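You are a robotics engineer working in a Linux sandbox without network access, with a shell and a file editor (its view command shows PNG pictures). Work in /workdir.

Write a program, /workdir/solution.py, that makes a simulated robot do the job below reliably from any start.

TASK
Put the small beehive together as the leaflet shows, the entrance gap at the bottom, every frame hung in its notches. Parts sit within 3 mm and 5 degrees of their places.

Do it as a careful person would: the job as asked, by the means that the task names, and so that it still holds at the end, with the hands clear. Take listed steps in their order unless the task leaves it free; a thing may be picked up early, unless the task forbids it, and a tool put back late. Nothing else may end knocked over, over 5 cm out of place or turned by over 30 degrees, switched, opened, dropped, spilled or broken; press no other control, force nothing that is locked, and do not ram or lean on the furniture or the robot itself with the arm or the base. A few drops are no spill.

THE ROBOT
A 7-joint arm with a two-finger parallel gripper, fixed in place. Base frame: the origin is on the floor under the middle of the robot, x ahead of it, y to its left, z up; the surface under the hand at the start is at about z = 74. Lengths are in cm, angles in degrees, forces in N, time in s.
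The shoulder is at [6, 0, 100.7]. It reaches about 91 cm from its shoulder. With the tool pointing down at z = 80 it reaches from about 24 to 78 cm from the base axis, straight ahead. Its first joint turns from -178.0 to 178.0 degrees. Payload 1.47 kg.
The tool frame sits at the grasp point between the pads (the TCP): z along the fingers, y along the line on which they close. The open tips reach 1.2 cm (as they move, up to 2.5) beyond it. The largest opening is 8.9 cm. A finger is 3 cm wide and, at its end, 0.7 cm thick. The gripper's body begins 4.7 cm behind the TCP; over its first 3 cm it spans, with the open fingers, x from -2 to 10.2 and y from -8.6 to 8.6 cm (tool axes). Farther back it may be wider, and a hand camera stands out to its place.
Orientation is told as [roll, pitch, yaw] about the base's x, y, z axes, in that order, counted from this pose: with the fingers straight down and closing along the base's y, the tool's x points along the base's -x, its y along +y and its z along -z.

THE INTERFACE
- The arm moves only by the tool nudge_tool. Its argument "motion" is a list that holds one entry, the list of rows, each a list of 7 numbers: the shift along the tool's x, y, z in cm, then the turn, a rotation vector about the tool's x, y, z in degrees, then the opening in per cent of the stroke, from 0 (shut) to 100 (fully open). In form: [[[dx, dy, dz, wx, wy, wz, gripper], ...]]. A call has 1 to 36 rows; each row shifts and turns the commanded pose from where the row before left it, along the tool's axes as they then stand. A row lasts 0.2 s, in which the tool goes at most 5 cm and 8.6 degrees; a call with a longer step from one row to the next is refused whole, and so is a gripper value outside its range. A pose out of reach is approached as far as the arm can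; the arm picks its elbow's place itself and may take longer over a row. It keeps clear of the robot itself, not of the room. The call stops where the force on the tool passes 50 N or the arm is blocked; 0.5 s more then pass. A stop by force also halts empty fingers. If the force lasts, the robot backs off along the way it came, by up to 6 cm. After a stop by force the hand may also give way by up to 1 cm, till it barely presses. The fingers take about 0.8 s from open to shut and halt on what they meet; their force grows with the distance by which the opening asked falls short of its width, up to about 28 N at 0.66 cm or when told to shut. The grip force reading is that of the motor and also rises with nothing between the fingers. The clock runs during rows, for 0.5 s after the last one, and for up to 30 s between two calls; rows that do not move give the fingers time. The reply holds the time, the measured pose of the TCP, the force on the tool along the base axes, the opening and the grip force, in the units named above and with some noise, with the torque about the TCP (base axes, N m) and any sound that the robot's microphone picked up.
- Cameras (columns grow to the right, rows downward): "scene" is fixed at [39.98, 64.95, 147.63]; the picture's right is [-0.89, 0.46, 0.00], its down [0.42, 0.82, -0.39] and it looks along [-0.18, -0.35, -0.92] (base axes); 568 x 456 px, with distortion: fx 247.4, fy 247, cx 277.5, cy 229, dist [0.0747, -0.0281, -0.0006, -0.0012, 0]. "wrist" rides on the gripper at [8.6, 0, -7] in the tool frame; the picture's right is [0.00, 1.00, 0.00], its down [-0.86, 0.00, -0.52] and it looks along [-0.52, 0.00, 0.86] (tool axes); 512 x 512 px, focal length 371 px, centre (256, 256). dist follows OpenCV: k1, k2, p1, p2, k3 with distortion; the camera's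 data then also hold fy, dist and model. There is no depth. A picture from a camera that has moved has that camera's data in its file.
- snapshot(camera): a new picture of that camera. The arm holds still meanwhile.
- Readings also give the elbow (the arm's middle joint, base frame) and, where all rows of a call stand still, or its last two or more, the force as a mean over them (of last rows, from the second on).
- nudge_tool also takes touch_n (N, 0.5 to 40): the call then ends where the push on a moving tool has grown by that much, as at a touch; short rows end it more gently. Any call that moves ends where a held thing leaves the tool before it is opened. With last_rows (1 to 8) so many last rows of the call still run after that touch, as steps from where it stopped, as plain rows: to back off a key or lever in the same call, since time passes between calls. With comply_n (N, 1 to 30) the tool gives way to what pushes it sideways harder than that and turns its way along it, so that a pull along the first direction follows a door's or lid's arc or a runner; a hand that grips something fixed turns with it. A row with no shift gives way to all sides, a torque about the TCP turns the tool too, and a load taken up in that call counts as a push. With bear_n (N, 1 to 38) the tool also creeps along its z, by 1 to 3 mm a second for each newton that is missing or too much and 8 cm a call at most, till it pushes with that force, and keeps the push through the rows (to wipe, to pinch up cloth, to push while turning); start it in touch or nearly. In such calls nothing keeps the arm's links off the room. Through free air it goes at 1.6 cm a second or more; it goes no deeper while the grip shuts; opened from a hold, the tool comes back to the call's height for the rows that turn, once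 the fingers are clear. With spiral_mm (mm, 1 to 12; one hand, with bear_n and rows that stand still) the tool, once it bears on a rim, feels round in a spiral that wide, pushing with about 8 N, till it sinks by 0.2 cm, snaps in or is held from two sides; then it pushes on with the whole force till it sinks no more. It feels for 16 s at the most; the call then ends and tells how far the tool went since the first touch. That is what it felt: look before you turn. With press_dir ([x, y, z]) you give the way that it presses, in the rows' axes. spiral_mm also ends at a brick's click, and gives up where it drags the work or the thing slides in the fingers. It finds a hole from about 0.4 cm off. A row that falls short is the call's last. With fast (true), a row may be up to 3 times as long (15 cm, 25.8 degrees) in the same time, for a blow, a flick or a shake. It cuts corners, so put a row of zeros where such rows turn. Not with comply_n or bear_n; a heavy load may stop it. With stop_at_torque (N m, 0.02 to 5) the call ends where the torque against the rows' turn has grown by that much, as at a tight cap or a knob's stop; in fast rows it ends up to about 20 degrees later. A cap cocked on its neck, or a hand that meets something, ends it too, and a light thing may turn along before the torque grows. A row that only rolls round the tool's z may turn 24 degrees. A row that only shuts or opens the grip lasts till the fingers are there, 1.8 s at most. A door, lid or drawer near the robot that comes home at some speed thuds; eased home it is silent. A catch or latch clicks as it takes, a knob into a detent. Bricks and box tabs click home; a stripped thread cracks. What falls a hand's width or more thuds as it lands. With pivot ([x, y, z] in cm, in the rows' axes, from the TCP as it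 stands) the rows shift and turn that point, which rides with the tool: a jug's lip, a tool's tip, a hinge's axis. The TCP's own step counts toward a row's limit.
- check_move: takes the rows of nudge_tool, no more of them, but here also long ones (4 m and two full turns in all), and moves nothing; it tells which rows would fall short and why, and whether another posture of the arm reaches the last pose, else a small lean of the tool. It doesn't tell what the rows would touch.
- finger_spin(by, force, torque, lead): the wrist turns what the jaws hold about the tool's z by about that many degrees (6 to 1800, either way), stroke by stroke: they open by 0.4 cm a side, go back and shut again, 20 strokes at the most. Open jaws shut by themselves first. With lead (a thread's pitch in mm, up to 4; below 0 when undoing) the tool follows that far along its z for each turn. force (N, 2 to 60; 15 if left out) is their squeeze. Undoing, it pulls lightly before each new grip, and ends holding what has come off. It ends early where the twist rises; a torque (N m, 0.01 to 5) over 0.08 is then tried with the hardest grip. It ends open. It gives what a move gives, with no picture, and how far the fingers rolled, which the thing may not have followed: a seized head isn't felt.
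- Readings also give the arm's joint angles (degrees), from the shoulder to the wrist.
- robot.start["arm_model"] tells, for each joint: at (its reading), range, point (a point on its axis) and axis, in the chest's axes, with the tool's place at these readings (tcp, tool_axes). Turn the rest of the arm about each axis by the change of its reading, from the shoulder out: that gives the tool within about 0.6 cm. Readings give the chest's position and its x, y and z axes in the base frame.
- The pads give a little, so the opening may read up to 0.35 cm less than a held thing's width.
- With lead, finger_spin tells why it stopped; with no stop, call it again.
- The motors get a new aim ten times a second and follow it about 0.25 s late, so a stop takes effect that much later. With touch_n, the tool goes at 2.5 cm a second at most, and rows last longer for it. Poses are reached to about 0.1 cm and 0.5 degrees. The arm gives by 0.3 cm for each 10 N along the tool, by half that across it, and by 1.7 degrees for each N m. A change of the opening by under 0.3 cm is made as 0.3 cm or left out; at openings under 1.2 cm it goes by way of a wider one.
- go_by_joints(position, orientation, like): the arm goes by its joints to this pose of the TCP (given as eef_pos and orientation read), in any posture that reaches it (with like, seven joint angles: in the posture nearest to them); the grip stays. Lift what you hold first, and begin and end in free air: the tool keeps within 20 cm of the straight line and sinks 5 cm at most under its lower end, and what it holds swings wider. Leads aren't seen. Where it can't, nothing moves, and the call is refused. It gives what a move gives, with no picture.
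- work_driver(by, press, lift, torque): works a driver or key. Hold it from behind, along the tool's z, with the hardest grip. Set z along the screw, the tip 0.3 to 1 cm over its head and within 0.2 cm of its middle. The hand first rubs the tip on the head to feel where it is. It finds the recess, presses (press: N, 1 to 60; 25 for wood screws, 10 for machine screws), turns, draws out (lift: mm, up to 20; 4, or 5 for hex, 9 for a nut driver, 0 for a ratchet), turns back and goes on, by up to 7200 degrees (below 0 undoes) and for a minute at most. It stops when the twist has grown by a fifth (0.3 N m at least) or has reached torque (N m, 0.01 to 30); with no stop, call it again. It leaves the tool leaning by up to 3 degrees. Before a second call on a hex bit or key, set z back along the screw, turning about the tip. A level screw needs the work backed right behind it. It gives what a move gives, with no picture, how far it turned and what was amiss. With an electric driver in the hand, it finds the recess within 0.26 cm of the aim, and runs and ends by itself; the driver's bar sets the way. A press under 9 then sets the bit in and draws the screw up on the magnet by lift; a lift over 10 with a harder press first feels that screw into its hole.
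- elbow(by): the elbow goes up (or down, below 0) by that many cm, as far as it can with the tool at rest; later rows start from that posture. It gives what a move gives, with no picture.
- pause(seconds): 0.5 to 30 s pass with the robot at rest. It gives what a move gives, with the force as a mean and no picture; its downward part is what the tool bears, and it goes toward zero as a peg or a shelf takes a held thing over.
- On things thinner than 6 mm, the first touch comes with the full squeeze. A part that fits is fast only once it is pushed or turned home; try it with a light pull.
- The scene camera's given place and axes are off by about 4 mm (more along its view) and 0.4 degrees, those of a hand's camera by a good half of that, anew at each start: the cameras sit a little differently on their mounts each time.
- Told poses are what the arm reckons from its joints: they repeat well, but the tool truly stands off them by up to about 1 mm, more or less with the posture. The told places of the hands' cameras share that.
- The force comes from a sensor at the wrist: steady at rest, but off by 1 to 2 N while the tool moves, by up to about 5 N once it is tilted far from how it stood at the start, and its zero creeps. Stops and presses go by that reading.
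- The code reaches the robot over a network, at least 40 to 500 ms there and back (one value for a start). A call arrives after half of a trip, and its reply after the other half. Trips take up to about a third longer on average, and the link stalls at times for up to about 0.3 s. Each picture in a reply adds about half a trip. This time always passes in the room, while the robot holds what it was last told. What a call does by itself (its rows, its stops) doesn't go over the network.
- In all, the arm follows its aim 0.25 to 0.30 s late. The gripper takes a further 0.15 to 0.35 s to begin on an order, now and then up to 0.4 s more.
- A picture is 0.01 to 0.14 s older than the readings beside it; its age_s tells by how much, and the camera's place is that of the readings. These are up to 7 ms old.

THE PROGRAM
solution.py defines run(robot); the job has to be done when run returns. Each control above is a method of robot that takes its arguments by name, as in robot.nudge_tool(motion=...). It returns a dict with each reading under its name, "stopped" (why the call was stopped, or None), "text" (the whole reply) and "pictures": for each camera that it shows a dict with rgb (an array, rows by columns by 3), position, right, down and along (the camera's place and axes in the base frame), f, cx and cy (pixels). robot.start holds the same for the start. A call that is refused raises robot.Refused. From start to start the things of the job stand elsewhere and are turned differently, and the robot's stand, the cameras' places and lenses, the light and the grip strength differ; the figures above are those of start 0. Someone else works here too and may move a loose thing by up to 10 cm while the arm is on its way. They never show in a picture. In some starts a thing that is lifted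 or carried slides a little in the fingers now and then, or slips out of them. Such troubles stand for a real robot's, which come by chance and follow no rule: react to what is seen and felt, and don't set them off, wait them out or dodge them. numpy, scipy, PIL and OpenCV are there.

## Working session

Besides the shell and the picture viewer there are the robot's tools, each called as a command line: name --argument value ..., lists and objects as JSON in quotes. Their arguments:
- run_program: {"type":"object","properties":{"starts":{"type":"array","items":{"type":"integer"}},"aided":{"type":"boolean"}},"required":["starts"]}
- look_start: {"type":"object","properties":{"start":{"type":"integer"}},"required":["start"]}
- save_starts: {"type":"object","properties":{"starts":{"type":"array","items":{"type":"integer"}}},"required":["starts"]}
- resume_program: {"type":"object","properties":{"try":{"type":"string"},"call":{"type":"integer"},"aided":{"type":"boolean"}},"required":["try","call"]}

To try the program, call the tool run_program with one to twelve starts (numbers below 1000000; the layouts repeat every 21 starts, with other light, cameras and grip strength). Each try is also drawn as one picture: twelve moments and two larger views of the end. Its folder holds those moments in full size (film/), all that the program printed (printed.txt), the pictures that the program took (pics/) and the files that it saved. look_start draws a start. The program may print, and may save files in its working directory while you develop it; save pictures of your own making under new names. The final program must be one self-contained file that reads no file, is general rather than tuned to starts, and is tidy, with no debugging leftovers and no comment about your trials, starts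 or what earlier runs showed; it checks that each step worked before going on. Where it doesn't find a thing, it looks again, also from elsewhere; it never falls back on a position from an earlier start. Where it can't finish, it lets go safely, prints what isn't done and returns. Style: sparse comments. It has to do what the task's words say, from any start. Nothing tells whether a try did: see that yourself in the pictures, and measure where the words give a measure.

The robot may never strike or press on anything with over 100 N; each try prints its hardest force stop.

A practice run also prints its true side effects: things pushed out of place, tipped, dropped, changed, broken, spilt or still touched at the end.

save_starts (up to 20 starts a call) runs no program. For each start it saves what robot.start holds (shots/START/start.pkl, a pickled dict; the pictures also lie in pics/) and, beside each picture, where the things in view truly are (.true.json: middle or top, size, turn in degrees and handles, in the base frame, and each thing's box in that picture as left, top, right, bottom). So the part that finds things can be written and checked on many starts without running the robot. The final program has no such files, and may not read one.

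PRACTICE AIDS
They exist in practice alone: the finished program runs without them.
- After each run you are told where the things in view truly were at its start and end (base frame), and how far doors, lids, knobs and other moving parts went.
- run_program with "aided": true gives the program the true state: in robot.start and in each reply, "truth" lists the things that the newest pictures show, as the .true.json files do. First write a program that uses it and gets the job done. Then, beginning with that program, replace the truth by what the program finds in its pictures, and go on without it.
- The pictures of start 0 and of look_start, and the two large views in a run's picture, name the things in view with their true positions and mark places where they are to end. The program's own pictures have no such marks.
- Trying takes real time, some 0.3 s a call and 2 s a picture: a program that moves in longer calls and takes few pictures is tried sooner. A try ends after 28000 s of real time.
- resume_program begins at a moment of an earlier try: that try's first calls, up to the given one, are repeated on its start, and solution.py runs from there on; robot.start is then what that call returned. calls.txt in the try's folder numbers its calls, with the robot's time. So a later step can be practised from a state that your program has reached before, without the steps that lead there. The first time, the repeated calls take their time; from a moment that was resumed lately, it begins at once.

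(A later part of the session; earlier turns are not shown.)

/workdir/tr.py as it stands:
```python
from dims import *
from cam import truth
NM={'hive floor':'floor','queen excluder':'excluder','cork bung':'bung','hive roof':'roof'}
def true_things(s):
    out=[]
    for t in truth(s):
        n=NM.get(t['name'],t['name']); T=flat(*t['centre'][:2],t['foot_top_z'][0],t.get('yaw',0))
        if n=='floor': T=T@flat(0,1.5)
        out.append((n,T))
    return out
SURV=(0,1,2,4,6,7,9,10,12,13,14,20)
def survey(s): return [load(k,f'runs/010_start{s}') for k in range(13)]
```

```bash
cd /workdir && cat src/10_geom.py src/20_shapes.py src/50_arm.py
```

```text
"""Assembles the small beehive. Lengths are in cm, angles in degrees, poses are 4x4 matrices."""
import collections
import contextlib
import functools
import itertools
import operator
from dataclasses import dataclass

import cv2
import numpy as np
from scipy.spatial import ConvexHull
from scipy.spatial.transform import Rotation

TABLE = 74.0
UP = np.array([0.0, 0.0, 1.0])
first = operator.itemgetter(0)


# ---------------------------------------------------------------- poses

def pose(p=(0, 0, 0), rot=None):
    T = np.eye(4)
    T[:3, 3] = p
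    if rot is not None:
        T[:3, :3] = rot
    return T


def turn(vector):
    return Rotation.from_rotvec(vector, degrees=True).as_matrix()


def turn_onto(a, b):
    return Rotation.align_vectors(b, a)[0].as_matrix()


def flat(x=0.0, y=0.0, z=0.0, yaw=0.0):
    return pose((x, y, z), turn(UP * yaw))


def levelled(T, z):
    return flat(*T[:2, 3], z, yaw_of(T))


def inv(T):
    return pose(-T[:3, :3].T @ T[:3, 3], T[:3, :3].T)


def apply(T, points):
    return np.asarray(points, float) @ T[:3, :3].T + T[:3, 3]


def step_of(twist):
    return pose(twist[:3], turn(twist[3:]))


def poses_of(points, rotations):
    poses = np.tile(np.eye(4), (len(points), 1, 1))
    poses[:, :3, 3], poses[:, :3, :3] = points, rotations
    return poses


def twist_of(T):
    return np.r_[T[:3, 3], Rotation.from_matrix(T[:3, :3]).as_rotvec(degrees=True)]


def yaw_of(T):
    return np.degrees(np.arctan2(-T[0, 1], T[1, 1]))


def tilt_of(T):
    return np.degrees(np.arccos(np.clip(T[2, 2], -1, 1)))


def wrap(angle, period=360.0):
    return (angle + period / 2) % period - period / 2


def norm(v):
    return np.linalg.norm(v, axis=-1)

# ---------------------------------------------------------------- the things, as unions of painted solids

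NONE, WOOD, GREEN, RED, BLUE, YELLOW, WHITE, MESH, OTHER, HAND = range(10)


class Shape:
    """Boxes are (x0, x1, y0, y1, z0, z1, paint), discs round the z axis (radius, z0, z1, paint)."""

    def __init__(self, boxes=(), discs=(), spacing=0.3, least=0):
        table = np.array([*boxes, *((-r, r, -r, r, *rest) for r, *rest in discs)], float)
        self.lo, self.hi, self.paint = table[:, 0:6:2], table[:, 1:6:2], table[:, 6].astype(int)
        self.round = np.arange(len(table)) >= len(boxes)
        self.low, self.high = self.lo.min(0), self.hi.max(0)
        self.middle, self.corners = (self.low + self.high) / 2, np.array(list(itertools.product(*zip(self.low, self.high))))
        keys = {}
        self.face = np.array([[keys.setdefault((k, round(row[k], 2), row[6]), len(keys)) for k in range(6)]
                              for row in table])
        edges = [(np.zeros((0, 3)),) * 2]
        for k in np.flatnonzero(~self.round & (self.paint < MESH)):
            edges += self._straight(k, spacing, least)
        for r, bottom, top, _ in discs:
            angles = np.linspace(0, 2 * np.pi, int(12 * r / spacing), endpoint=False)
            out = np.column_stack([np.cos(angles), np.sin(angles), 0 * angles])
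            edges += [(r * out + z * UP, np.cross(UP, out)) for z in (bottom, top)]
        self.points, self.tangents = (np.vstack(part) for part in zip(*edges))

    def paint_at(self, points):
        inside = ((points[:, None] > self.lo) & (points[:, None] < self.hi)).all(2)
        inside &= ~self.round | (norm(points[:, None, :2]) < self.hi[:, 0])
        return np.where(inside.any(1), self.paint[inside.argmax(1)], NONE)

    def _straight(self, index, spacing, least):
        lo, hi, paint, eye = self.lo[index], self.hi[index], self.paint[index], np.eye(3)
        for k, s, t in itertools.product(range(3), (-1, 1), (-1, 1)):
            a, b = s * eye[(k + 1) % 3], t * eye[(k + 2) % 3]
            count = max(int((hi[k] - lo[k] - 0.1) / spacing), least * (k < 2))
            along = (np.arange(count) - (count - 1) / 2) * min(spacing, (hi[k] - lo[k]) / (count + 1))
            p = (lo + hi) / 2 + (a + b) * (hi - lo) / 2 + along[:, None] * eye[k]
            left, right, corner = (self.paint_at(p + 0.02 * d) for d in (a - b, b - a, a + b))
            convex = (left == NONE) & (right == NONE)
            seam = ((left == NONE) & (right > paint)) | ((right == NONE) & (left > paint))
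            keep = (convex | seam) & (corner == NONE)
            yield p[keep], np.tile(eye[k], (keep.sum(), 1))


def mirrored(x0, x1, y0, y1, z0, z1, paint):
    xs, ys = {(x0, x1), (-x1, -x0)}, {(y0, y1), (-y1, -y0)}
    return [(*x, *y, z0, z1, paint) for x in sorted(xs) for y in sorted(ys)]


def ring(x, y, wall_x, wall_y, z0, z1, paint):
    return (mirrored(x - wall_x, x, -y, y, z0, z1, paint)
            + mirrored(wall_x - x, x - wall_x, y - wall_y, y, z0, z1, paint))


def hive_floor():
    boxes = [(-9.2, 9.2, -10.5, 7.5, 0, 1.2, WOOD), (-8, 8, 6.3, 7.5, 1.2, 4, GREEN)]
    boxes += mirrored(8, 9.2, -7.5, 7.5, 1.2, 4, GREEN)
    for x in ((-8, -7.2), (7.2, 8)):
        boxes += [(*x, -7.5, -7.1, 1.2, 4, GREEN), (*x, -5.67, -5.2, 1.2, 4, GREEN)]
    return Shape(boxes)


def hive_box(skirt, top, paint):
    boxes = ring(9.2, 7.5, 1.2, 0.7, skirt, top, paint)
    boxes += ring(9.85, 8.15, 0.47, 0.47, 0, skirt, paint) + ring(9.85, 8.15, 0.65, 0.65, skirt, skirt + 1.2, paint)
    boxes += mirrored(-8, 8, 6.1, 6.8, skirt, top - 0.93, WOOD)
    for x0, x1 in ((0.9, 2.1), (3.9, 5.1), (6.9, 8)):
        boxes += mirrored(x0, x1, 6.1, 6.8, top - 0.93, top - 0.1, WOOD)
    return Shape(boxes)


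def comb_frame(top):
    return Shape([(-0.8, 0.8, -6.75, 6.75, top - 0.7, top, WOOD), (-0.5, 0.5, -5.1, 5.1, 0, 0.6, WOOD),
                  (-0.3, 0.3, -5.1, 5.1, 0.6, top - 0.7, OTHER)]
                 + mirrored(-0.5, 0.5, 5.1, 5.7, 0, top - 0.7, WOOD), least=12)


SHAPES = {
    'floor': hive_floor(),
    'entrance block': Shape([(-7.9, 7.9, -0.6, 0.6, 0.8, 2.7, RED)] + mirrored(1.8, 7.9, -0.6, 0.6, 0, 0.8, RED),
                            least=10),
    'brood box': hive_box(1.2, 11.2, BLUE),
    'honey box': hive_box(2.0, 8.5, YELLOW),
    'deep frame': comb_frame(9.2),
    'shallow frame': comb_frame(5.7),
    'excluder': Shape(ring(9.2, 7.5, 1.2, 1.2, 0, 1.1, WOOD) + [(-8, 8, -6.3, 6.3, 0, 0.3, MESH)]),
    'crown board': Shape(ring(9.2, 7.5, 1.2, 1.2, 0, 1.1, WOOD) + [(-8, 8, -6.3, 6.3, 0, 0.4, WOOD)],
                         [(1.2, 0, 0.41, OTHER)]),
    'bung': Shape(discs=[(1.65, 0.4, 1.87, WOOD), (1.1, 0, 0.4, WOOD)], spacing=0.2),
    'roof': Shape(ring(9.85, 8.15, 0.47, 0.47, 0, 3.9, GREEN)
                  + [(-9.85, 9.85, -8.15, 8.15, 3.9, 4.2, WHITE), (-4.5, 4.5, -0.8, 0.8, 4.2, 6.0, GREEN)]),
    'leaflet': Shape([(-21, 21, 0, 30, -0.3, 0, WHITE)], spacing=0.6),
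    'rack': Shape([(-2.7, 2.7, -5.2, 5.2, 0, 2.4, OTHER)]),
}


def tip_reach(width):
    return np.sqrt(5.5 ** 2 - (width / 2 - 0.9) ** 2) - 3.0


def finger_boxes(width):
    """The fingers with their links, in the tool frame, at this opening."""
    half, tip = width / 2, tip_reach(width)
    steps = ((1.65, 0.7, 0, 0.72), (1.65, 1.35, 0.72, 3.5), (1.9, 2.1, 3.5, 4.6), (1.9, 3.4, 4.6, 7.3))
    return [box for x, thick, near, far in steps
            for box in mirrored(-x, x, half, half + thick, tip - far, tip - near, HAND)]


# ---------------------------------------------------------------- the arm

DOWN = np.diag([-1.0, 1.0, -1.0])
SHOULDER = np.array([6.0, 0.0, 100.7])
UPPER_ARM, FOREARM, WRIST_OFFSET, HAND_LENGTH = 29.77, 35.12, 7.6, 24.7
STROKE = 8.89


def azimuth(p):
    return np.degrees(np.arctan2(p[1] - SHOULDER[1], p[0] - SHOULDER[0]))


def radius(p):
    return norm(p[:2] - SHOULDER[:2])


def from_polar(q):
    """The tool's pose for (azimuth, radius, z, spin, tilt, tilt); spin is its yaw counted from the azimuth."""
    p = np.r_[SHOULDER[:2], q[2]] + turn(UP * q[0])[:, 0] * q[1]
    return pose(p, turn(UP * (q[0] + q[3])) @ turn([q[4], q[5], 0]) @ DOWN)


def to_polar(T):
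    p, rot = T[:3, 3], T[:3, :3] @ DOWN
    axis = np.cross(UP, rot[:, 2])
    tilt = axis / max(norm(axis), 1e-9) * tilt_of(rot)
    level = turn(-tilt) @ rot
    return np.r_[azimuth(p), radius(p), p[2], (yaw_of(level) - azimuth(p)) % 360, (tilt @ level)[:2]]


def pointing(target, distance, spin, outward=0.0):
    """The tool pointing at the target from that far, its fingers leaning away from the shoulder."""
    rot = turn(UP * azimuth(target)) @ turn([0, -outward, 0]) @ turn(UP * spin) @ DOWN
    return pose(target - distance * rot[:, 2], rot)


def lifted(T, by):
    return pose(UP * by) @ T


def wrist_centre(T):
    axis = T[:3, 2]
    flange = T[:3, 3] - HAND_LENGTH * axis - SHOULDER
    across = flange - axis * (flange @ axis)
    return flange - WRIST_OFFSET * across / norm(across)


def spare_reach(T):
    distance = norm(wrist_centre(T))
    return min(UPPER_ARM + FOREARM - 0.6 - distance, distance - 20, radius(T[:3, 3]) - 18)


def spare_spin(T):
    sideways = np.degrees(np.arcsin(T[:3, 2] @ turn(UP * azimuth(T[:3, 3]))[:, 1]))
    return 160 - abs(to_polar(T)[3] - 180) - 0.7 * abs(sideways)


def corner_angle(a, b, opposite):
    return np.degrees(np.arccos(np.clip((a * a + b * b - opposite ** 2) / (2 * a * b), -1, 1)))


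def plain_posture(T):
    """Roughly the joint angles for this pose with the elbow straight up."""
    w, q = wrist_centre(T), to_polar(T)
    second = np.degrees(np.arctan2(norm(w[:2]), w[2])) - corner_angle(UPPER_ARM, norm(w), FOREARM) - 10.2
    fourth = 202.9 - corner_angle(UPPER_ARM, FOREARM, norm(w))
    outward = np.degrees(np.arcsin(T[:3, 2] @ turn(UP * q[0])[:, 0]))
    return [float(a) for a in (azimuth(w + SHOULDER), second, 0, fourth, 0, 180 - second - fourth - outward, 180 - q[3])]


def split(start, end, step, angle):
    """Poses on the straight way from start to end, at most so far apart."""
    shift, vector = end[:3, 3] - start[:3, 3], twist_of(inv(start) @ end)[3:]
    count = int(max(norm(shift) / step, norm(vector) / angle)) + 1
    return [pose(start[:3, 3] + shift * t, start[:3, :3] @ turn(vector * t)) for t in np.arange(1, count + 1) / count]


def arc(start, end):
    """Poses on the way round the shoulder between two polar poses, a row apart."""
    change = np.abs(end - start)
    length = norm([np.radians(change[0]) * max(start[1], end[1]), change[1], change[2]])
    angle = norm([abs(end[0] + end[3] - start[0] - start[3]), change[4], change[5]])
    count = int(max(length / 4.5, angle / 7.5)) + 1
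    return [from_polar(q) for q in np.linspace(start, end, count + 1)[1:]]


class Trouble(Exception):
    pass


class Arm:
    """Keeps the commanded pose (aim) beside the measured one (tool)."""

    def __init__(self, robot):
        self.robot = robot
        self.read(robot.start)
        self.aim, self.opening, self.mount = self.tool, STROKE, np.eye(4)

    def read(self, reply):
        self.tool = pose(reply['eef_pos'], Rotation.from_euler('xyz', reply['orientation'], True).as_matrix() @ DOWN)
        self.width, self.joints, self.stopped = reply['width'], reply['joint angles'], reply['stopped']
        self.force, self.torque = np.array(reply['ft_force']), np.array(reply['torque'])

    def send(self, steps, **options):
        rows = [[*map(float, step), 100 * self.opening / STROKE] for step in steps]
        try:
            self.read(self.robot.nudge_tool(motion=[rows], **options))
        except self.robot.Refused as refusal:
            raise Trouble(f'a move was refused ({refusal})') from refusal

    def follow(self, poses, **options):
        """Goes through the poses, one a row; False if it stopped on the way."""
        poses = split(self.aim, poses[0], 4.9, 8.4) + poses[1:]
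        while poses:
            path, poses = [self.aim] + poses[:36], poses[36:]
            self.send([twist_of(inv(a) @ b) for a, b in zip(path, path[1:])], **options)
            self.aim = path[-1]
            if self.stopped:
                way = [T for a, b in zip(path, path[1:]) for T in split(a, b, 0.05, 0.5)]
                self.aim = min(way, key=lambda T: norm(T[:3, 3] - self.tool[:3, 3]))
            miss = twist_of(inv(self.aim) @ self.tool)
            if norm(miss[:3]) > 0.16 or norm(miss[3:]) > 0.8:
                self.aim = self.tool
            if self.stopped or norm(miss[:3]) > 1.5:
                return False
            poses = poses and split(self.aim, poses[0], 4.9, 8.4) + poses[1:]
        return True

    def move(self, T, step=3.0, angle=6.0, **options):
        return self.follow(split(self.aim, T, step, angle), **options)

    def rise(self, by, **options):
        return self.move(lifted(self.aim, by), **options)

    def feel_round(self):
        """Bears down on a rim and feels for the way in."""
        self.send(np.zeros((2, 6)), bear_n=9, spiral_mm=4, press_dir=(-self.tool[2, :3]).tolist())
        self.aim = self.tool

    def slide(self, shift):
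        """Moves sideways while bearing down lightly."""
        count = int(norm(shift) / 0.4) + 1
        row = np.r_[shift @ self.tool[:3, :3] / count, 0, 0, 0]
        self.send([row] * count, bear_n=4, press_dir=(-self.tool[2, :3]).tolist())
        self.aim = self.tool

    def straighten(self):
        """Brings a drifted elbow back up, with the tool at its place."""
        if abs(self.joints[2]) > 12:
            angles = Rotation.from_matrix(self.aim[:3, :3] @ DOWN).as_euler('xyz', True)
            try:
                self.read(self.robot.go_by_joints(position=self.aim[:3, 3].tolist(), orientation=angles.tolist(),
                                                  like=plain_posture(self.aim)))
            except self.robot.Refused:
                pass

    def fingers(self, opening):
        self.opening = opening
        self.follow([self.aim])

    def rest(self):
        self.read(self.robot.pause(seconds=0.5))

    def view(self):
        self.rest()
        return View(self.robot.snapshot(camera='wrist')['pictures']['wrist'], self.tool, self.width, self.mount)
```

```bash
cd /workdir && cat src/40_find.py src/45_stray.py
```

```text
# ---------------------------------------------------------------- finding things

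CELL = 0.4


@dataclass(eq=False)
class Thing:
    kind: str
    T: np.ndarray
    placed: object = None

    @property
    def shape(self):
        return SHAPES[self.kind]


def bodies(things):
    return [(thing.shape, thing.T) for thing in things]


def plane_map(views, grid, z, paint):
    """What the views agree on in the level plane at z: likeness to the paint, and edges."""
    total, count = np.zeros(grid.shape[:2] + (3,), np.float32), np.full(grid.shape[:2], 0.3, np.float32)
    points = np.dstack([grid, np.full(grid.shape[:2], z)])
    for view in views:
        p = apply(inv(view.camera), points)
        pixels = view.pixels(p)
        seen = view.inside(pixels) & (p[..., 2] > 5)
        if not seen.any():
            continue
        box = np.s_[tuple(slice(k.min(), k.max() + 1) for k in np.nonzero(seen))]
        pixels = pixels[box]
        seen = seen[box] & (sample(view.clear, pixels / 8) > 0.99)
        image = sample(view.soft, pixels)
        edges = oriented_edges(image, 0.6 * (image.mean(2) + 40))
        total[box] += seen[..., None] * np.dstack([likeness(view, pixels)[paint], edges])
        count[box] += seen
    return total / count[..., None]


def from_above(places, bodies):
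    """Height and paint of what lies on top at these places."""
    rays = np.column_stack([places * [1, -1], np.full(len(places), 1e4)]) / 1e4
    depth, _, paint = cast(pose(1e4 * UP, turn([180, 0, 0])), rays, bodies)
    return 1e4 - depth, paint


@functools.cache
def templates(kind, tilt, height, paint):
    """The shape's faces at that height as seen from above, for every few degrees of yaw."""
    shape, rest = SHAPES[kind], pose(rot=turn(tilt))
    size = int(norm(np.maximum(-shape.low, shape.high)[:2] if kind != 'leaflet' else [21]) / CELL) + 4
    axis = np.arange(-3 * size - 1, 3 * size + 2) * CELL / 3
    places = np.dstack(np.meshgrid(axis, axis)).reshape(-1, 2)
    z, paints = (layer.reshape(len(axis), -1) for layer in from_above(places, [(shape, rest)]))
    face = (np.abs(z - height) < (0.6 if kind == 'leaflet' else 0.2)) & (paints != NONE)
    own = (np.abs(z - height) < 1) & (paints == paint)
    round_it = cv2.dilate(own.astype(np.uint8), np.ones((13, 13))).astype(bool) & (paints != paint)
    layers = np.dstack([own / own.sum() - round_it / round_it.sum(), face]).astype(np.float32)
    result = []
    for yaw in range(0, {'bung': 1, 'floor': 360, 'leaflet': 360}.get(kind, 180), 4):
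        spun = cv2.warpAffine(layers, cv2.getRotationMatrix2D((3 * size + 1,) * 2, -yaw, 1), layers.shape[:2])
        small = cv2.resize(spun, (2 * size + 1,) * 2, interpolation=cv2.INTER_AREA)
        edges = oriented_edges(small[..., 1].copy(), 2.0)
        result.append((yaw, np.dstack([9 * small[..., 0], edges / norm(edges).sum()]).astype(np.float32)))
    return size, result


def candidates(views, area, kind, tilt, lift, height, paint, most):
    """Likely poses of such a thing in the area, resting tilted so with its origin lift over the table."""
    size, turned = templates(kind, tilt, height, paint)
    axes = (np.arange(low - size * CELL, high + size * CELL, CELL) for low, high in zip(*area))
    grid = np.dstack(np.meshgrid(*axes))
    features = plane_map(views, grid, TABLE + lift + height, paint)
    scores = np.array([cv2.matchTemplate(features, template, cv2.TM_CCORR) for _, template in turned])
    best = scores.max(0)
    peaks = np.argwhere(best == cv2.dilate(best, np.ones((7, 7))))
    peaks = sorted(peaks, key=lambda k: -best[tuple(k)])[:most]
    return [(best[i, j], flat(*grid[i + size, j + size], TABLE + lift, turned[scores[:, i, j].argmax()][0])
             @ pose(rot=turn(tilt))) for i, j in peaks]


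LEVEL = (0, 0, 0)
# How each kind may rest: tilt, lift, and the height and paint of its most telling faces.
RESTS = {
    'leaflet': [((60, 0, 0), 0.5, 0.6, WHITE)],
    'brood box': [(LEVEL, 0, 11.2, BLUE)],
    'honey box': [(LEVEL, 0, 8.5, YELLOW)],
    'floor': [(LEVEL, 0, 4.0, GREEN)],
    'roof': [(LEVEL, 0, 4.2, WHITE)],
    'deep frame': [(LEVEL, 0.6, 9.2, WOOD), (LEVEL, 0, 9.2, WOOD)],
    'shallow frame': [(LEVEL, 0.6, 5.7, WOOD), (LEVEL, 0, 5.7, WOOD)],
    'crown board': [(LEVEL, 0, 1.1, WOOD)],
    'excluder': [(LEVEL, 0, 1.1, WOOD)],
    'entrance block': [(LEVEL, 0, 2.7, RED)],
    'bung': [(LEVEL, 0, 1.9, WOOD)],
}


def footprint(thing):
    corners = apply(thing.T, thing.shape.corners)
    return cv2.convexHull(corners[:, :2].astype(np.float32))


def overlap(a, b):
    first, second = footprint(a), footprint(b)
    return cv2.intersectConvexConvex(first, second)[0] / min(cv2.contourArea(first), cv2.contourArea(second))


def detect(views, area, kinds, known, rests=RESTS, least=0.35):
    """Finds as many things of these kinds (a list, with repeats) as it can, apart from the known ones."""
    rated, solid = [], [thing for thing in known if thing.kind != 'rack']
    for kind in dict.fromkeys(kinds):
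        for rest in rests[kind]:
            for score, T in candidates(views, area, kind, *rest, kinds.count(kind) + (7 if 'frame' in kind else 2)):
                if score < 0.55 or any(overlap(Thing(kind, T), other) > 0.2 for other in solid):
                    continue
                found = fit(views, SHAPES[kind], T, bodies(solid), RESTING)
                colour = colour_match(views, SHAPES[kind], found.T, bodies(solid))
                if found.support > least and colour > 0.45:
                    rated.append((score ** 2 * found.support * colour, Thing(kind, found.T)))
    wanted, things = list(kinds), []
    for merit, thing in sorted(rated, key=first, reverse=True):
        if thing.kind in wanted and merit > 0.2 and all(overlap(thing, other) < 0.2 for other in things):
            wanted.remove(thing.kind)
            things.append(thing)
            LOG('detect', thing.kind, round(merit, 2), thing.T[:3, 3].round(2), round(yaw_of(thing.T), 1))
    return things


# ---------------------------------------------------------------- finding a thing that lies anyhow

def stray_mask(view, shape, known):
    """Where the picture has a paint of this shape near by, and no edge of the known things."""
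    size = view.rgb.shape[1::-1]
    pixels = np.dstack(np.meshgrid(*(np.arange(0.5, n, 2) for n in size)))
    like = likeness(view, pixels)
    painted = np.max([like[paint] for paint in set(shape.paint) if paint < MESH], 0)
    hit = cast(view.camera, view.rays(pixels).reshape(-1, 3), [(view.fingers, view.tool), *known])
    face, paint = (a.reshape(painted.shape).astype(np.float32) for a in hit[1:])
    plain = cv2.morphologyEx(face, cv2.MORPH_GRADIENT, np.ones((3, 3))) == 0
    return cv2.resize(cv2.dilate(painted, np.ones((4, 4))) * plain * (paint != HAND), size)[..., None]


def pooled(scores):
    """The sum over the views, in which the two best count less: any two agree by chance."""
    scores = np.sort(scores, 0)
    return scores[:-2].sum(0) + 0.3 * scores[-2:].sum(0)


def stray_scores(views, masks, blur, points, tangents, poses):
    return pooled([edge_scores(view, edge_field(view, blur, mask), points, tangents, poses)
                   for view, mask in zip(views, masks)])


def segments(view, mask):
    """The rays to the ends of the picture's straight edges within the mask."""
    finder, lab = cv2.createLineSegmentDetector(), cv2.cvtColor(view.rgb.astype(np.uint8), cv2.COLOR_RGB2LAB)
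    layers = (lab[..., 0], *(cv2.convertScaleAbs(lab[..., k], alpha=3, beta=-256) for k in (1, 2)))
    found = [lines.reshape(-1, 2, 2) for layer in layers if (lines := finder.detect(layer)[0]) is not None]
    ends = np.vstack([np.zeros((1, 2, 2)), *found])
    length = norm(ends[:, 1] - ends[:, 0]) * sample(mask, np.linspace(ends[:, 0], ends[:, 1], 12)).mean(0)
    order = np.argsort(-length)[:50]
    return view.rays(ends[order[length[order] > 15]]) @ view.camera[:3, :3].T


def stray_lines(views, masks, area):
    """The middles and directions of the most telling straight edges in space."""
    seen = [(view.camera[:3, 3], segments(view, mask)) for view, mask in zip(views, masks)]
    ends = [np.zeros((0, 2, 3))]
    for (eye, rays), (other_eye, other_rays) in itertools.combinations(seen, 2):
        normals = np.cross(other_rays[:, 0], other_rays[:, 1])
        depth = normals @ (other_eye - eye) / (rays @ normals.T + 1e-12)
        ends.append((eye + depth[..., None] * rays[:, :, None]).transpose(0, 2, 1, 3).reshape(-1, 2, 3))
    ends = np.vstack(ends)
    middle, along = ends.mean(1), ends[:, 1] - ends[:, 0]
    keep = ((ends > np.r_[area[0], TABLE + 0.2]) & (ends < np.r_[area[1], TABLE + 36])).all((1, 2))
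    keep &= (norm(along) > 2) & (norm(along) < 21)
    middle, along, lines = middle[keep], along[keep], []
    if keep.any():
        points, stretched = np.linspace(-UP / 2, UP / 2, 12), poses_of(middle, along[..., None] * UP)
        scores = stray_scores(views, masks, 1, points, 0 * points + UP, stretched)
        for k in np.argsort(-scores * np.sqrt(norm(along)))[:400]:
            way = along[k] / norm(along[k])
            if all(norm(np.cross(middle[k] - p, d)) > 0.4 or abs(way @ d) < 0.98 for p, d in lines):
                lines.append((middle[k], way))
    return lines[:14]


def poses_on_lines(shape, lines):
    """Poses that put a stretch of one of the shape's edges onto one of the lines."""
    picks = np.random.default_rng(0).permutation(np.flatnonzero(shape.points[:, 0] >= 0))[:110]
    local = np.array([np.roll(np.eye(3), -np.abs(t).argmax(), 1).T for t in shape.tangents[picks]])
    spins = Rotation.from_euler('yx', list(itertools.product((0, 180), range(0, 360, 8))), True).as_matrix()
    poses = [np.zeros((0, 4, 4))]
    for middle, way in lines:
        rotations = (turn_onto((1, 0, 0), way) @ spins)[:, None] @ local
        offsets = np.einsum('ijkl,jl->ijk', rotations, shape.points[picks])
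        poses.append(poses_of(middle - offsets.reshape(-1, 3), rotations.reshape(-1, 3, 3)))
    return np.vstack(poses)


def poses_on_tops(shape, views, masks, area, known):
    """Poses of a small round thing on the table or on the known things, where the views show something."""
    places = np.dstack(np.meshgrid(*(np.arange(low, high, 0.5) for low, high in zip(*area)))).reshape(-1, 2)
    places = np.column_stack([places, np.maximum(from_above(places, known)[0], TABLE)])
    scores = []
    for view, mask in zip(views, masks):
        pixels = view.pixels(apply(inv(view.camera), places + 1.2 * UP))
        busy = cv2.GaussianBlur(norm(edge_field(view, 1, mask)), (0, 0), 10)
        scores.append(busy[tuple(np.clip(pixels, 0, 2 * view.centre).astype(int).T[::-1])] * view.inside(pixels))
    places = places[np.argsort(-pooled(scores))[:2500]]
    rests = [resting(shape, UP), resting(shape, -UP)]
    rests += [flat(yaw=yaw) @ resting(shape, (0, 1, 0)) for yaw in range(0, 360, 20)]
    return np.vstack([poses_of(places, np.eye(3)) @ rest for rest in rests])


def resting(shape, up):
    """The shape's pose when it rests over the origin with about that direction of its own pointing up."""
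    faces = ConvexHull(shape.points - shape.middle).equations
    rot = turn_onto(-faces[(faces[:, :3] @ up / faces[:, 3]).argmax(), :3], UP)
    return pose(-np.r_[(rot @ shape.middle)[:2], (shape.points @ rot[2]).min()], rot)


def distinct(poses, shape, gap, most):
    corners = poses[:, :3, :3] @ shape.corners.T + poses[:, :3, 3:]
    kept, left = [], np.arange(len(poses))
    while len(left) and len(kept) < most:
        kept.append(left[0])
        left = left[np.abs(corners[left] - corners[left[0]]).max((1, 2)) > gap]
    return poses[kept]


def squared(T, shape):
    """The pose turned about the shape's middle till its most nearly upright axis is upright."""
    axis, middle = T[:3, np.abs(T[2, :3]).argmax()], pose(apply(T, shape.middle))
    return middle @ pose(rot=turn_onto(axis * np.sign(axis[2]), UP)) @ inv(middle) @ T


def polish(views, kind, starts, known, least=0.5):
    """The pose near one of the starts that the views bear out best, or None."""
    shape, others, solid = SHAPES[kind], bodies(known), [thing for thing in known if thing.kind != 'rack']
    centre, rolls = pose(shape.middle), 12 * np.eye(3)[(shape.high - shape.low).argmax()]
    hops = [pose(rot=turn(by)) for by in ((180, 0, 0), (0, 180, 0), rolls, -rolls)]
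    hops += [pose(shift) for shift in (*(0.35 * np.eye(3)), *(-0.35 * np.eye(3)))]

    def rate(start, level=False):
        start = squared(start, shape) if level else start
        spread = (1, 1, 1, 0.01, 0.01, 8) if level else (1, 1, 1, 8, 8, 8)
        found = fit(views, shape, start, others, spread, centre @ pose(rot=start[:3, :3].T))
        colour = colour_match(views, shape, found.T, others)
        sunk = distance(apply(found.T, shape.points[::3]), solid)
        merit = found.support ** 2 * found.merit * colour * found.count ** 0.3 * ramp(sunk, -1.2, -0.2)
        LOG('   polish', kind, level, '%.2f %.2f/%.2f n %d col %.2f sunk %.2f' % (merit, found.support, found.weakest, found.count, colour, sunk), apply(found.T, shape.middle).round(1), found.T[2, :3].round(2))
        return merit * (1.08 if level else 1) * (found.plausible and found.count > 60 and colour > 0.5), found

    rated = [rate(start, level) for start in starts for level in (False, True)]
    for _ in range(2):
        T = max(rated, key=first)[1].T
        rated += [rate(T, True), *(rate(T @ centre @ hop @ inv(centre)) for hop in hops)]
    merit, found = max(rated, key=first)
    LOG('polished', kind, round(merit, 2), '%.2f/%.2f' % (found.support, found.weakest), apply(found.T, shape.middle).round(2), found.T[2, :3].round(3))
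    if merit < 2 or found.support < least:
        return None
    return found.T @ flat(yaw=np.degrees(np.arctan2(found.T[2, 1], found.T[2, 0]))) if kind == 'bung' else found.T


def find_stray(views, area, kind, known):
    """The pose of such a thing, however it lies within the area, or None."""
    shape, rng = SHAPES[kind], np.random.default_rng(0)
    masks = [stray_mask(view, shape, bodies(known)) for view in views]
    if kind == 'bung':
        poses = poses_on_tops(shape, views, masks, area, bodies(known))
    else:
        poses = poses_on_lines(shape, stray_lines(views, masks, area))
    poses = poses[(poses[:, 2, :3] @ shape.corners.T).min(1) + poses[:, 2, 3] > TABLE - 1.2]
    if not len(poses):
        return None
    centre, size = pose(shape.middle), norm(shape.high - shape.middle)
    for blur, count, most in ((4, 50, 300), (3, 100, 100), (2, 150, 40), (1.5, 200, 8)):
        picks = rng.permutation(len(shape.points))[:count]
        scores = stray_scores(views, masks, blur, shape.points[picks], shape.tangents[picks], poses)
        best = distinct(poses[np.argsort(-scores)[:5000]], shape, 0.25 * size ** 0.5, most)
        twists = rng.normal(size=(len(best) * 60, 6)) * 0.04 * blur
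        jitter = poses_of(twists[:, :3], turn(np.degrees(twists[:, 3:] / size)))
        poses = np.vstack([best, np.repeat(best, 60, 0) @ centre @ jitter @ inv(centre)])
    return polish(views, kind, best, known)
```

```bash
cd /workdir && cat src/30_fit.py
```

```text
# ---------------------------------------------------------------- fitting shapes to the edges in pictures

GAMMA = 2.2
RESTING = (5, 5, 0.01, 0.01, 0.01, 20)


class View:
    """One picture of the hand camera, with the tool's pose and opening at the time."""

    def __init__(self, picture, tool, width, mount):
        self.rgb = picture['rgb'].astype(np.float32)
        self.light = self.rgb ** GAMMA
        self.f, self.centre = picture['f'], np.array([picture['cx'], picture['cy']]) - 0.5
        axes = Rotation.from_matrix(np.column_stack([picture[k] for k in ('right', 'down', 'along')]))
        self.camera = pose(picture['position'], axes.as_matrix()) @ mount
        self.tool, self.fingers = tool, Shape(finger_boxes(width))
        self.soft, self.level = cv2.GaussianBlur(self.rgb, (0, 0), 1), np.median(self.rgb.max(2))
        coarse = np.dstack(np.meshgrid(*(np.arange(0.0, n + 8, 8) for n in self.rgb.shape[1::-1])))
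        hit = cast(self.camera, self.rays(coarse).reshape(-1, 3), [(self.fingers, tool)])[2]
        self.clear = (hit == NONE).reshape(coarse.shape[:2]).astype(np.float32)

    def pixels(self, in_camera):
        return self.centre + self.f * in_camera[..., :2] / np.maximum(in_camera[..., 2:], 0.1)

    def rays(self, pixels):
        return np.concatenate([(pixels - self.centre) / self.f, np.ones(pixels.shape[:-1] + (1,))], -1)

    def inside(self, pixels, margin=3):
        return ((pixels > margin) & (pixels < np.array(self.rgb.shape[1::-1]) - 1 - margin)).all(-1)


def sample(image, pixels, mode=cv2.INTER_LINEAR):
    pixels = pixels.astype(np.float32)
    return cv2.remap(image, pixels[..., 0], pixels[..., 1], mode, borderMode=cv2.BORDER_REPLICATE)


def cast(camera, rays, bodies):
    """Depth, face number and paint of what each ray meets first; bodies are (shape, pose) pairs."""
    depth = np.full(len(rays), np.inf)
    face, paint = np.full(len(rays), -1), np.full(len(rays), NONE)
    for number, (shape, T) in enumerate(bodies):
        local = inv(T) @ camera
        eye, d = local[:3, 3], rays @ local[:3, :3].T
        d[np.abs(d) < 1e-9] = 1e-9
        a, b = (shape.low - eye) / d, (shape.high - eye) / d
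        which = np.flatnonzero(np.maximum(np.minimum(a, b).max(1), 0) < np.maximum(a, b).min(1))
        d = d[which]
        a, b = (shape.lo - eye) / d[:, None], (shape.hi - eye) / d[:, None]
        entry, leave = np.minimum(a, b), np.maximum(a, b)
        for k in np.flatnonzero(shape.round):
            square = (d[:, :2] ** 2).sum(1)
            nearest = -(d[:, :2] @ eye[:2]) / square
            half = np.sqrt(np.maximum(nearest ** 2 - (eye[:2] @ eye[:2] - shape.hi[k, 0] ** 2) / square, 0))
            entry[:, k, :2], leave[:, k, :2] = (nearest - half)[:, None], (nearest + half)[:, None]
        near = entry.max(2)
        near[(near >= leave.min(2)) | (near < 0)] = np.inf
        rows, solid = np.arange(len(d)), near.argmin(1)
        axis = entry[rows, solid].argmax(1)
        first = near[rows, solid] < depth[which]
        depth[which[first]] = near[rows, solid][first]
        face[which[first]] = (1000 * number + shape.face[solid, 2 * axis + (d[rows, axis] < 0)])[first]
        paint[which[first]] = shape.paint[solid][first]
    return depth, face, paint


def outline(view, shape, T, points):
    """These edge points in the camera's frame and as pixels, the edges' normals and their foreshortening."""
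    local = inv(view.camera) @ T
    p = apply(local, shape.points[points])
    pixels = view.pixels(p)
    t = view.pixels(p + 0.01 * shape.tangents[points] @ local[:3, :3].T) - pixels
    length = np.maximum(norm(t), 1e-9)
    return p, pixels, t[:, ::-1] * [-1, 1] / length[:, None], length * p[:, 2] / (0.01 * view.f)


def clean_edges(view, shape, T, others):
    """The edge points with a plain face on both sides, and how surely each shows: less so within one paint."""
    p, pixels, normal, stretch = outline(view, shape, T, slice(None))
    points = np.flatnonzero(view.inside(pixels, 6) & (p[:, 2] > 2) & (stretch > 0.3))
    bodies = [(shape, T), (view.fingers, view.tool), *others]
    points = points[cast(view.camera, view.rays(pixels[points]), bodies)[0] > p[points, 2] - 0.1]
    probes = pixels[points] + np.array([-3.5, -0.7, 0.7, 3.5])[:, None, None] * normal[points]
    _, face, paint = (a.reshape(4, -1) for a in cast(view.camera, view.rays(probes).reshape(-1, 3), bodies))
    good = (face[0] == face[1]) & (face[2] == face[3]) & (face[1] != face[2]) & (paint != HAND).all(0)
    return points[good], np.where(paint[1] == paint[2], 0.35, 1.0)[good]


def find_edges(view, pixels, normal, reach):
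    """For each point, how far along its normal the picture's edge lies, and how much to trust that."""
    offsets = np.arange(-reach - 3, reach + 3.1, 0.5)
    across = pixels[:, None] + offsets[:, None] * normal[:, None]
    sideways = (normal[:, ::-1] * [-1, 1])[:, None]
    light = sum(sample(view.light, across + k * sideways, cv2.INTER_CUBIC) for k in (-2, -1, 0, 1, 2)) / 5
    shade = np.maximum(light, 0) ** (1 / GAMMA)
    step, contrast = (np.pad(norm(profile[:, 4:] - profile[:, :-4]), ((0, 0), (2, 2))) for profile in (light, shade))
    contrast /= shade.mean(2) + 40
    peak = np.zeros(step.shape, bool)
    peak[:, 6:-6] = ((step >= np.roll(step, 1, 1)) & (step > np.roll(step, -1, 1)))[:, 6:-6]
    merit = peak * contrast / (contrast + 0.15) * np.exp(-0.5 * (offsets / reach) ** 2)
    rows, best = np.arange(len(step)), np.clip(merit.argmax(1), 1, len(offsets) - 2)
    a, b, c = (step[rows, best + k] for k in (-1, 0, 1))
    found = offsets[best] + 0.25 * np.clip((a - c) / np.minimum(a - 2 * b + c, -1e-6), -1, 1)
    return found, peak[rows, best] * np.clip((contrast[rows, best] - 0.04) / 0.2, 0, 1)


def jacobians(view, T, body_points, p, normal):
    """Change of the offsets along the normals with a twist of the body, and with one of the camera."""
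    g = np.column_stack([normal, -(normal * p[:, :2]).sum(1) / p[:, 2]]) * (view.f / p[:, 2:])
    h = g @ (inv(view.camera) @ T)[:3, :3]
    return np.hstack([h, np.radians(np.cross(body_points, h))]), -np.hstack([g, np.radians(np.cross(p, g))])


def oriented_edges(image, floor):
    """Edge directions as doubled-angle vectors, whose length saturates above the floor."""
    gx, gy = (cv2.Sobel(image, cv2.CV_32F, *order).reshape(*image.shape[:2], -1) for order in ((1, 0), (0, 1)))
    xx, yy, xy = (gx * gx).sum(2), (gy * gy).sum(2), (gx * gy).sum(2)
    return np.dstack([xx - yy, 2 * xy]) / (xx + yy + floor ** 2)[..., None]


def ramp(value, start, end):
    return np.clip((value - start) / (end - start), 0, 1)


def likeness(view, pixels):
    """How much the picture looks like each paint at these pixels, by paint."""
    hue, vivid, value = np.moveaxis(cv2.cvtColor(sample(view.soft, pixels), cv2.COLOR_RGB2HSV), -1, 0)
    warm = ramp(hue, 80, 65)
    wood = ramp(hue, 27, 35) * warm * np.maximum(ramp(vivid, 0.15, 0.3), ramp(value, 235, 250))
    return {WOOD: wood, MESH: 1 - wood,
            YELLOW: wood * ramp(hue, 34, 42),
            GREEN: ramp(hue, 60, 85) * ramp(hue, 190, 175) * ramp(vivid, 0.05, 0.15),
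            BLUE: ramp(hue, 180, 195) * ramp(hue, 250, 235) * ramp(vivid, 0.15, 0.3),
            RED: ramp(np.abs(wrap(hue - 2)), 16, 10) * ramp(vivid, 0.25, 0.4),
            WHITE: ramp(vivid, 0.3, 0.2) * ramp(value / view.level, 0.4, 0.7)}


def colour_match(views, shape, T, others):
    """The share of the shape's visible faces that has the right colour."""
    corners = apply(T, shape.corners)
    scores = [np.zeros(0)]
    for view in views:
        box = np.clip(view.pixels(apply(inv(view.camera), corners)), 0, view.centre * 2)
        pixels = np.stack(np.meshgrid(*np.linspace(box.min(0), box.max(0), 24).T), -1).reshape(1, -1, 2)
        _, face, paint = cast(view.camera, view.rays(pixels[0]), [(shape, T), (view.fingers, view.tool), *others])
        scores += [like[0, (face // 1000 == 0) & (paint == key)] for key, like in likeness(view, pixels).items()]
    scores = np.concatenate(scores)
    return scores.sum() / (len(scores) + 1)


def match_edges(view, shape, T, edges, reach, pivot=np.eye(4)):
    """Offsets, weights and Jacobians of these edge points; from near by, a pixel counts for less."""
    p, pixels, normal, _ = outline(view, shape, T, edges)
    offsets, weights = find_edges(view, pixels, normal, reach)
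    of_body, of_camera = jacobians(view, T @ pivot, apply(inv(pivot), shape.points[edges]), p, normal)
    scale = 1 / np.hypot(1, 13 / p[:, 2:])
    return offsets * scale[:, 0], weights, of_body * scale, of_camera * scale


def robust_step(J, offsets, weights, spread, drift, reach):
    """The step that best explains the offsets, given a prior of that spread from which we stand off by drift."""
    step, prior = np.zeros(J.shape[1]), np.asarray(spread, float) ** -2.0
    for scale in np.geomspace(reach / 2, 0.5, 8):
        w = weights / (1 + ((offsets - J @ step) / scale) ** 2) ** 2
        information = J.T @ (J * w[:, None]) + np.diag(prior)
        step = np.linalg.solve(information, J.T @ (w * offsets) - prior * drift)
    return step


@dataclass
class Fit:
    T: np.ndarray
    support: float = 0.0
    weakest: float = 0.0
    count: int = 0

    @property
    def merit(self):
        return self.support + self.weakest

    @property
    def sound(self):
        return self.support > 0.72 and self.weakest > 0.55

    @property
    def plausible(self):
        return self.support > 0.4 and self.weakest > 0.25


def fit(views, shape, start, others, spread, pivot=np.eye(4)):
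    """Moves the shape onto the pictures' edges; support is the share of its edges that they then show.

    The spread tells how far it may lie off the start, along and about the axes of pivot.
    """
    T = start
    for number, reach in enumerate((6, 4, 2.5, 2.5)):
        if number in (0, 3):
            visible = [(view, *clean_edges(view, shape, T, others)) for view in views]
            visible = [entry for entry in visible if len(entry[1]) > 5]
        if not visible:
            return Fit(start)
        parts = [match_edges(view, shape, T, edges, reach, pivot) for view, edges, _ in visible]
        offsets, weights, J, _ = (np.concatenate(part) for part in zip(*parts))
        step = robust_step(J, offsets, weights, spread, twist_of(inv(start @ pivot) @ T @ pivot), reach)
        T = T @ pivot @ step_of(step) @ inv(pivot)
    sure = np.concatenate([sure for *_, sure in visible])
    shown = sure * weights * (np.abs(offsets - J @ step) < 1.0)
    ways = np.concatenate([np.abs(shape.tangents[edges]).argmax(1) for _, edges, _ in visible])
    weakest = min((shown[ways == way].sum() + 1) / (sure[ways == way].sum() + 1) for way in (0, 1))
    return Fit(T, shown.sum() / sure.sum(), weakest, len(offsets))


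def edge_field(view, blur, mask=1.0):
    image = cv2.GaussianBlur(view.rgb, (0, 0), 1.5)
    return cv2.GaussianBlur(oriented_edges(image, 0.25 * (image.mean(2) + 40)) * mask, (0, 0), blur)


def edge_scores(view, field, points, tangents, poses):
    """For each pose of these edge points, how well they lie on the edges of the field."""
    scores = []
    for chunk in np.array_split(poses, len(poses) // 4000 + 1):
        local = (inv(view.camera) @ chunk).astype(np.float32)
        p, t = (np.float32(part) @ local[:, :3, :3].transpose(0, 2, 1) for part in (points, tangents))
        p += local[:, None, :3, 3]
        pixels = view.pixels(p)
        x, y = (t[..., k] * p[..., 2] - p[..., k] * t[..., 2] for k in (0, 1))
        found = sample(field, pixels)
        agreement = (found[..., 0] * (y * y - x * x) - found[..., 1] * 2 * x * y) / (x * x + y * y + 1)
        scores.append((np.maximum(agreement, 0) * view.inside(pixels)).sum(1))
    return np.concatenate(scores)


def sweep(view, shape, T, others, moves):
    """Of these moves of the shape (in the base frame), the pose that lies best on the picture's edges."""
    edges, _ = clean_edges(view, shape, T, others)
    if len(edges) < 10:
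        return T
    edges = edges[::len(edges) // 250 + 1]
    return moves[edge_scores(view, edge_field(view, 1.5), shape.points[edges], shape.tangents[edges], moves @ T).argmax()] @ T


def mount_error(views, bodies):
    """How the camera sits off its told place, from things that stand still in all the views."""
    poses, error = [T for _, T in bodies], np.eye(4)
    told = [view.camera for view in views]
    visible = [(view, k, clean_edges(view, *bodies[k], bodies[:k] + bodies[k + 1:])[0][::2])
               for view in views for k in range(len(bodies))]
    for reach in (6, 4, 3, 2.5):
        parts = []
        for view, k, edges in visible:
            if len(edges) > 5:
                offsets, weights, of_body, of_camera = match_edges(view, bodies[k][0], poses[k], edges, reach)
                J = np.zeros((len(edges), 6 + 6 * len(bodies)))
                J[:, :6], J[:, 6 + 6 * k:12 + 6 * k] = of_camera, of_body
                parts.append((J, offsets, weights))
        if not parts:
            break
        drift = np.concatenate([twist_of(error)] + [twist_of(inv(a) @ b) for (_, a), b in zip(bodies, poses)])
        step = robust_step(*map(np.concatenate, zip(*parts)), (0.3,) * 6 + RESTING * len(bodies), drift, reach)
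        error = error @ step_of(step[:6])
        poses = [T @ step_of(twist) for T, twist in zip(poses, step[6:].reshape(-1, 6))]
        for view, camera in zip(views, told):
            view.camera = camera @ error
    return error, poses
```

```bash
cd /workdir && cat ed.py tl.sh sm.sh && ./tl.sh runs/028_start16 170 | tail -30; cat t25.py | head -40
```

```text
def edit(f,*pairs):
    s=open(f).read()
    for old,new in pairs:
        assert old in s, old
        s=s.replace(old,new)
    open(f,'w').write(s)
def between(f,a,b,new):
    s=open(f).read(); i=s.index(a); j=s.index(b,i) if b else len(s)
    open(f,'w').write(s[:i]+new+s[j:])
#!/bin/bash
# tl.sh RUNDIR : the story of the troubles
awk '/ view V/{v=$1" "$3} /^ +#/&&/stopped|heard/{sub(/F \[.*j \[[^]]*\]/,""); if($0!~/changed by as much/)print; next} /^ +(#|polish |fit_held|settle|down)/{next} /^(detect|mount)/&&!s{next} /^=====/{s=1} /^(grip|confirm|measure)/{for(i=1;i<=NF;i++){if($i=="sup"&&$(i+1)<0.6)print "["v"] "$0; else if($i~/^[0-9.]+\/[0-9.]+$/&&$i+0<0.6)print "["v"] "$0}; next} /^plan/&&$0!~/ [0-9][0-9]\.[0-9] /{next} {print "["v"] "$0}' /workdir/runs/$1/log.txt | cut -c1-${2:-170}
#!/bin/bash
# sm.sh RUN : anomalies only
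for d in /workdir/runs/$1*; do echo "## $(basename $d) views $(ls $d/V*.pkl | wc -l) steps $(grep -c '^=====' $d/log.txt) touches $(grep -c '^touch' $d/log.txt) $(grep cpu $d/log.txt)"
awk '/^=====/{st=$2" "$3" "$4} / view V/{v=$1" "$3} 
/^ +(raise|File|self\.|fit_held|return|try|~|\^)/{next}
/^ +#/&&/left the|thud|heard/{sub(/F \[.*j \[[^]]*\]/,""); print st" "$0; next}
/SLID|BAD|Trouble|TROUBLE|REFUSED|Error|DROPPED|relocat/{print st" ["v"] "$0; next}
/^(grip|confirm)/{for(i=1;i<=NF;i++)if($i~/\//){split($i,a,"/"); if(a[1]<0.65||a[2]<0.5)print st" ["v"] "$0}}
/^measure/&&/sup/{for(i=1;i<NF;i++){if($i=="sup")s=$(i+1); if($i=="weak")w=$(i+1)}; if(s<0.7||w<0.5)print st" ["v"] "$0}' $d/log.txt | cut -c1-${2:-200}; done
from t9 import *
import collections
def why(T,opening,lift,things):
    if not steep(T): return 'steep'
    if spare_spin(T)<0: return 'spin'
    if min(spare_reach(T), spare_reach(lifted(T, lift)))<0: return 'reach'
    if distance(apply(T, hand_points(opening)[0]), things)<0.03: return 'tips'
    if distance(apply(T, hand_points(opening)[1]), things)<0.4: return 'body'
    if body_room(T,opening,things)<0.4: return 'forearm'
    return 'ok'
for kind,up in [('shallow frame',(1,0,0)),('bung',(0,0,-1)),('bung',(1,0,0)),('brood box',(0,1,0)),('honey box',(1,0,0)),('entrance block',(0,1,0))]:
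  for r in (45,67):
    for yaw in (0,90,180):
        th=Thing(kind,flat(6+r,0,TABLE,yaw)@resting(SHAPES[kind],np.array(up)))
        c=collections.Counter(why(th.T@g.tool,g.opening,4.5,[]) for g in grips(kind,True)); del c['steep']
        print(kind,up,r,yaw,dict(c))
for kind,up in [('brood box',(0,1,0)),('honey box',(1,0,0))]:
    th=Thing(kind,flat(51,0,TABLE,0)@resting(SHAPES[kind],np.array(up)))
    print(th.T.round(2))
    for c,g in ways_to_take(th,4.5,[],True): print(round(c),twist_of(g.tool@pose(rot=DOWN)).round(1),[why(flat(51,0,TABLE,y)@g.tool,2,4.5,[]) for y in range(0,360,90)])awk: fatal: cannot open file `/workdir/runs/runs/028_start16/log.txt' for reading: No such file or directory
```

```bash
cd /workdir && ./tl.sh 028_start16 170 | tail -30; cat t9.py; cat t24.py
```

```text
[#89 V018] PRACTICE SLIP
[#89 V018] TROUBLE the way was cut short (practice slip)
[#89 V018] DROPPED entrance block [ 50.9 -24.   87.8]
[#112 V022] polished entrance block 0.0 0.09/0.07 [ 51.04 -24.05  79.09] [-0.026  0.086  0.996]
[#112 V022] polished entrance block 7.37 0.86/0.78 [ 50.25 -29.34  75.21] [ 0.001 -0.025 -1.   ]
[#128 V026] ===== entrance block (0, -6.38, 1.2)
[#128 V026] aside entrance block 0 []
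[#128 V026] TROUBLE there is no room to take the entrance block
[#147 V030] ===== entrance block (0, -6.38, 1.2)
[#147 V030] aside entrance block 0 []
[#147 V030] TROUBLE there is no room to take the entrance block
[#166 V034] ===== entrance block (0, -6.38, 1.2)
[#166 V034] aside entrance block 0 []
[#166 V034] TROUBLE there is no room to take the entrance block
[#185 V038] ===== entrance block (0, -6.38, 1.2)
[#185 V038] aside entrance block 0 []
[#185 V038] TROUBLE there is no room to take the entrance block
[#204 V042] ===== entrance block (0, -6.38, 1.2)
[#204 V042] aside entrance block 0 []
[#204 V042] TROUBLE there is no room to take the entrance block
[#223 V046] ===== entrance block (0, -6.38, 1.2)
[#223 V046] aside entrance block 0 []
[#223 V046] TROUBLE there is no room to take the entrance block
[#241 V050] ===== entrance block (0, -6.38, 1.2)
[#241 V050] aside entrance block 0 []
[#241 V050] TROUBLE there is no room to take the entrance block
[#259 V054] ===== entrance block (0, -6.38, 1.2)
[#259 V054] aside entrance block 0 []
[#259 V054] TROUBLE there is no room to take the entrance block
[#259 V054] cpu 37
from tr import *
import time,core,sys
out=[]
class B(Builder):
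    def __init__(s): s.held=None; s.lost=None
    def take(s,thing,goals,lift,spare=False):
        c,g,k=choose_grip(thing,goals,lift,s.things,spare); s.last=(c,g); s.goalT=goals[k] if g else None
        if g is None: raise Trouble('none')
        s.held=thing; s.grip=g.tool; s.start=thing.T@g.tool
        return k
    def drag_nearer(s,thing):
        c,h,pull=choose_hook(thing,s.things); ce=thing.T[:3,3]
        if h is None or radius(ce+pull)>radius(ce)-3: return False
        a=wrap(yaw_of(thing.T)-azimuth(ce),180); out.append('[drag %.0f c%.0f]'%(norm(pull),c))
        thing.T=pose(pull*(1-.7/norm(pull)))@thing.T@flat(yaw=-np.sign(a)*0.7*norm(pull)); return True
    def shove(s,thing):
        sh=choose_shove(thing,s.table,s.things); out.append('[shove]'); thing.T=pose(sh)@thing.T
    def view(s): pass
    def back_off(s,h): pass
    def measure_hive(s,*a): pass
    def bring(s,*a): pass
    def check(s,step,thing,yaw): thing.placed=step
    def tag(s):
        c,r=s.last; lean=round(tilt_of(s.start@pose(rot=DOWN))); return '%.0f%s%s'%(c,'L%d'%lean if lean else '','S' if r.bar.cost>5 else '')
    def put_down(s,tool,T): out.append('[%s %s>L%.0f d%.0f up%s]'%(s.held.kind[:4],s.tag(),tilt_of(tool@pose(rot=DOWN)),norm(T[:2,3]-s.held.T[:2,3]),'xyz'[np.abs(T[2,:3]).argmax()])); s.held.T=T; s.held=None
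    def seat(s,st,yaw,v): out.append(s.tag()); s.held.T=s.goalT; s.held=None
def setup(s):
    th=[Thing(k,T) for k,T in pickle.load(open(f'lay/{s}.pkl','rb'))]
    b=B(); b.things=[]; b.take_note(th); b.the('floor').placed=BASE
    b.table=cv2.convexHull(np.vstack([footprint(thing) for thing in b.others(*b.loose('leaflet'))]))[:,0]
    return b
if __name__=='__main__':
  for s in map(int,sys.argv[1:]) if sys.argv[1:] else range(21):
    b=setup(s); out.clear(); t0=time.time()
    try:
        while b.steps_left(): b.fit_in(b.steps_left()[0])
    except Trouble as e: out.append(str(e))
    print(s,'%.0fs'%(time.time()-t0),' '.join(out))
from t9 import *
cases=[('entrance block',(0,1,0)),('entrance block',(0,0,-1)),('deep frame',(1,0,0)),('shallow frame',(1,0,0)),('bung',(0,0,-1)),('bung',(1,0,0)),('brood box',(0,1,0)),('honey box',(1,0,0))]
rng=np.random.default_rng(int(sys.argv[1]))
for s in map(int,sys.argv[2:]):
    for kind,up in cases:
        b=setup(s); step=[st for st in STEPS if st.kind==kind][-1]
        for st in STEPS[:STEPS.index(step)]:
            t=b.loose(st.kind)[0]; t.T=b.goal(st); t.placed=st
        th=b.loose(kind)[0]; a=th.T[:2,3].copy(); h=b.goal(step)[:2,3]
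        for _ in range(500):
            p=a+(h-a)*rng.random()+rng.normal(size=2)*5
            th.T=flat(*p,TABLE,rng.random()*360)@resting(th.shape,np.array(up))
            if distance(apply(th.T,th.shape.points),b.others(th),table=False)>0.1 and not b.on_hive(th) and 30<radius(th.T[:3,3])<75: break
        out.clear(); t0=time.time()
        for _ in range(4):
            try: b.fit_in(step); break
            except Trouble as e: pass
        else: out.append('FAIL')
        print(s,kind,up,'r%.0f'%radius(np.r_[p,0]),'%.0fs'%(time.time()-t0),' '.join(out),flush=True)
```

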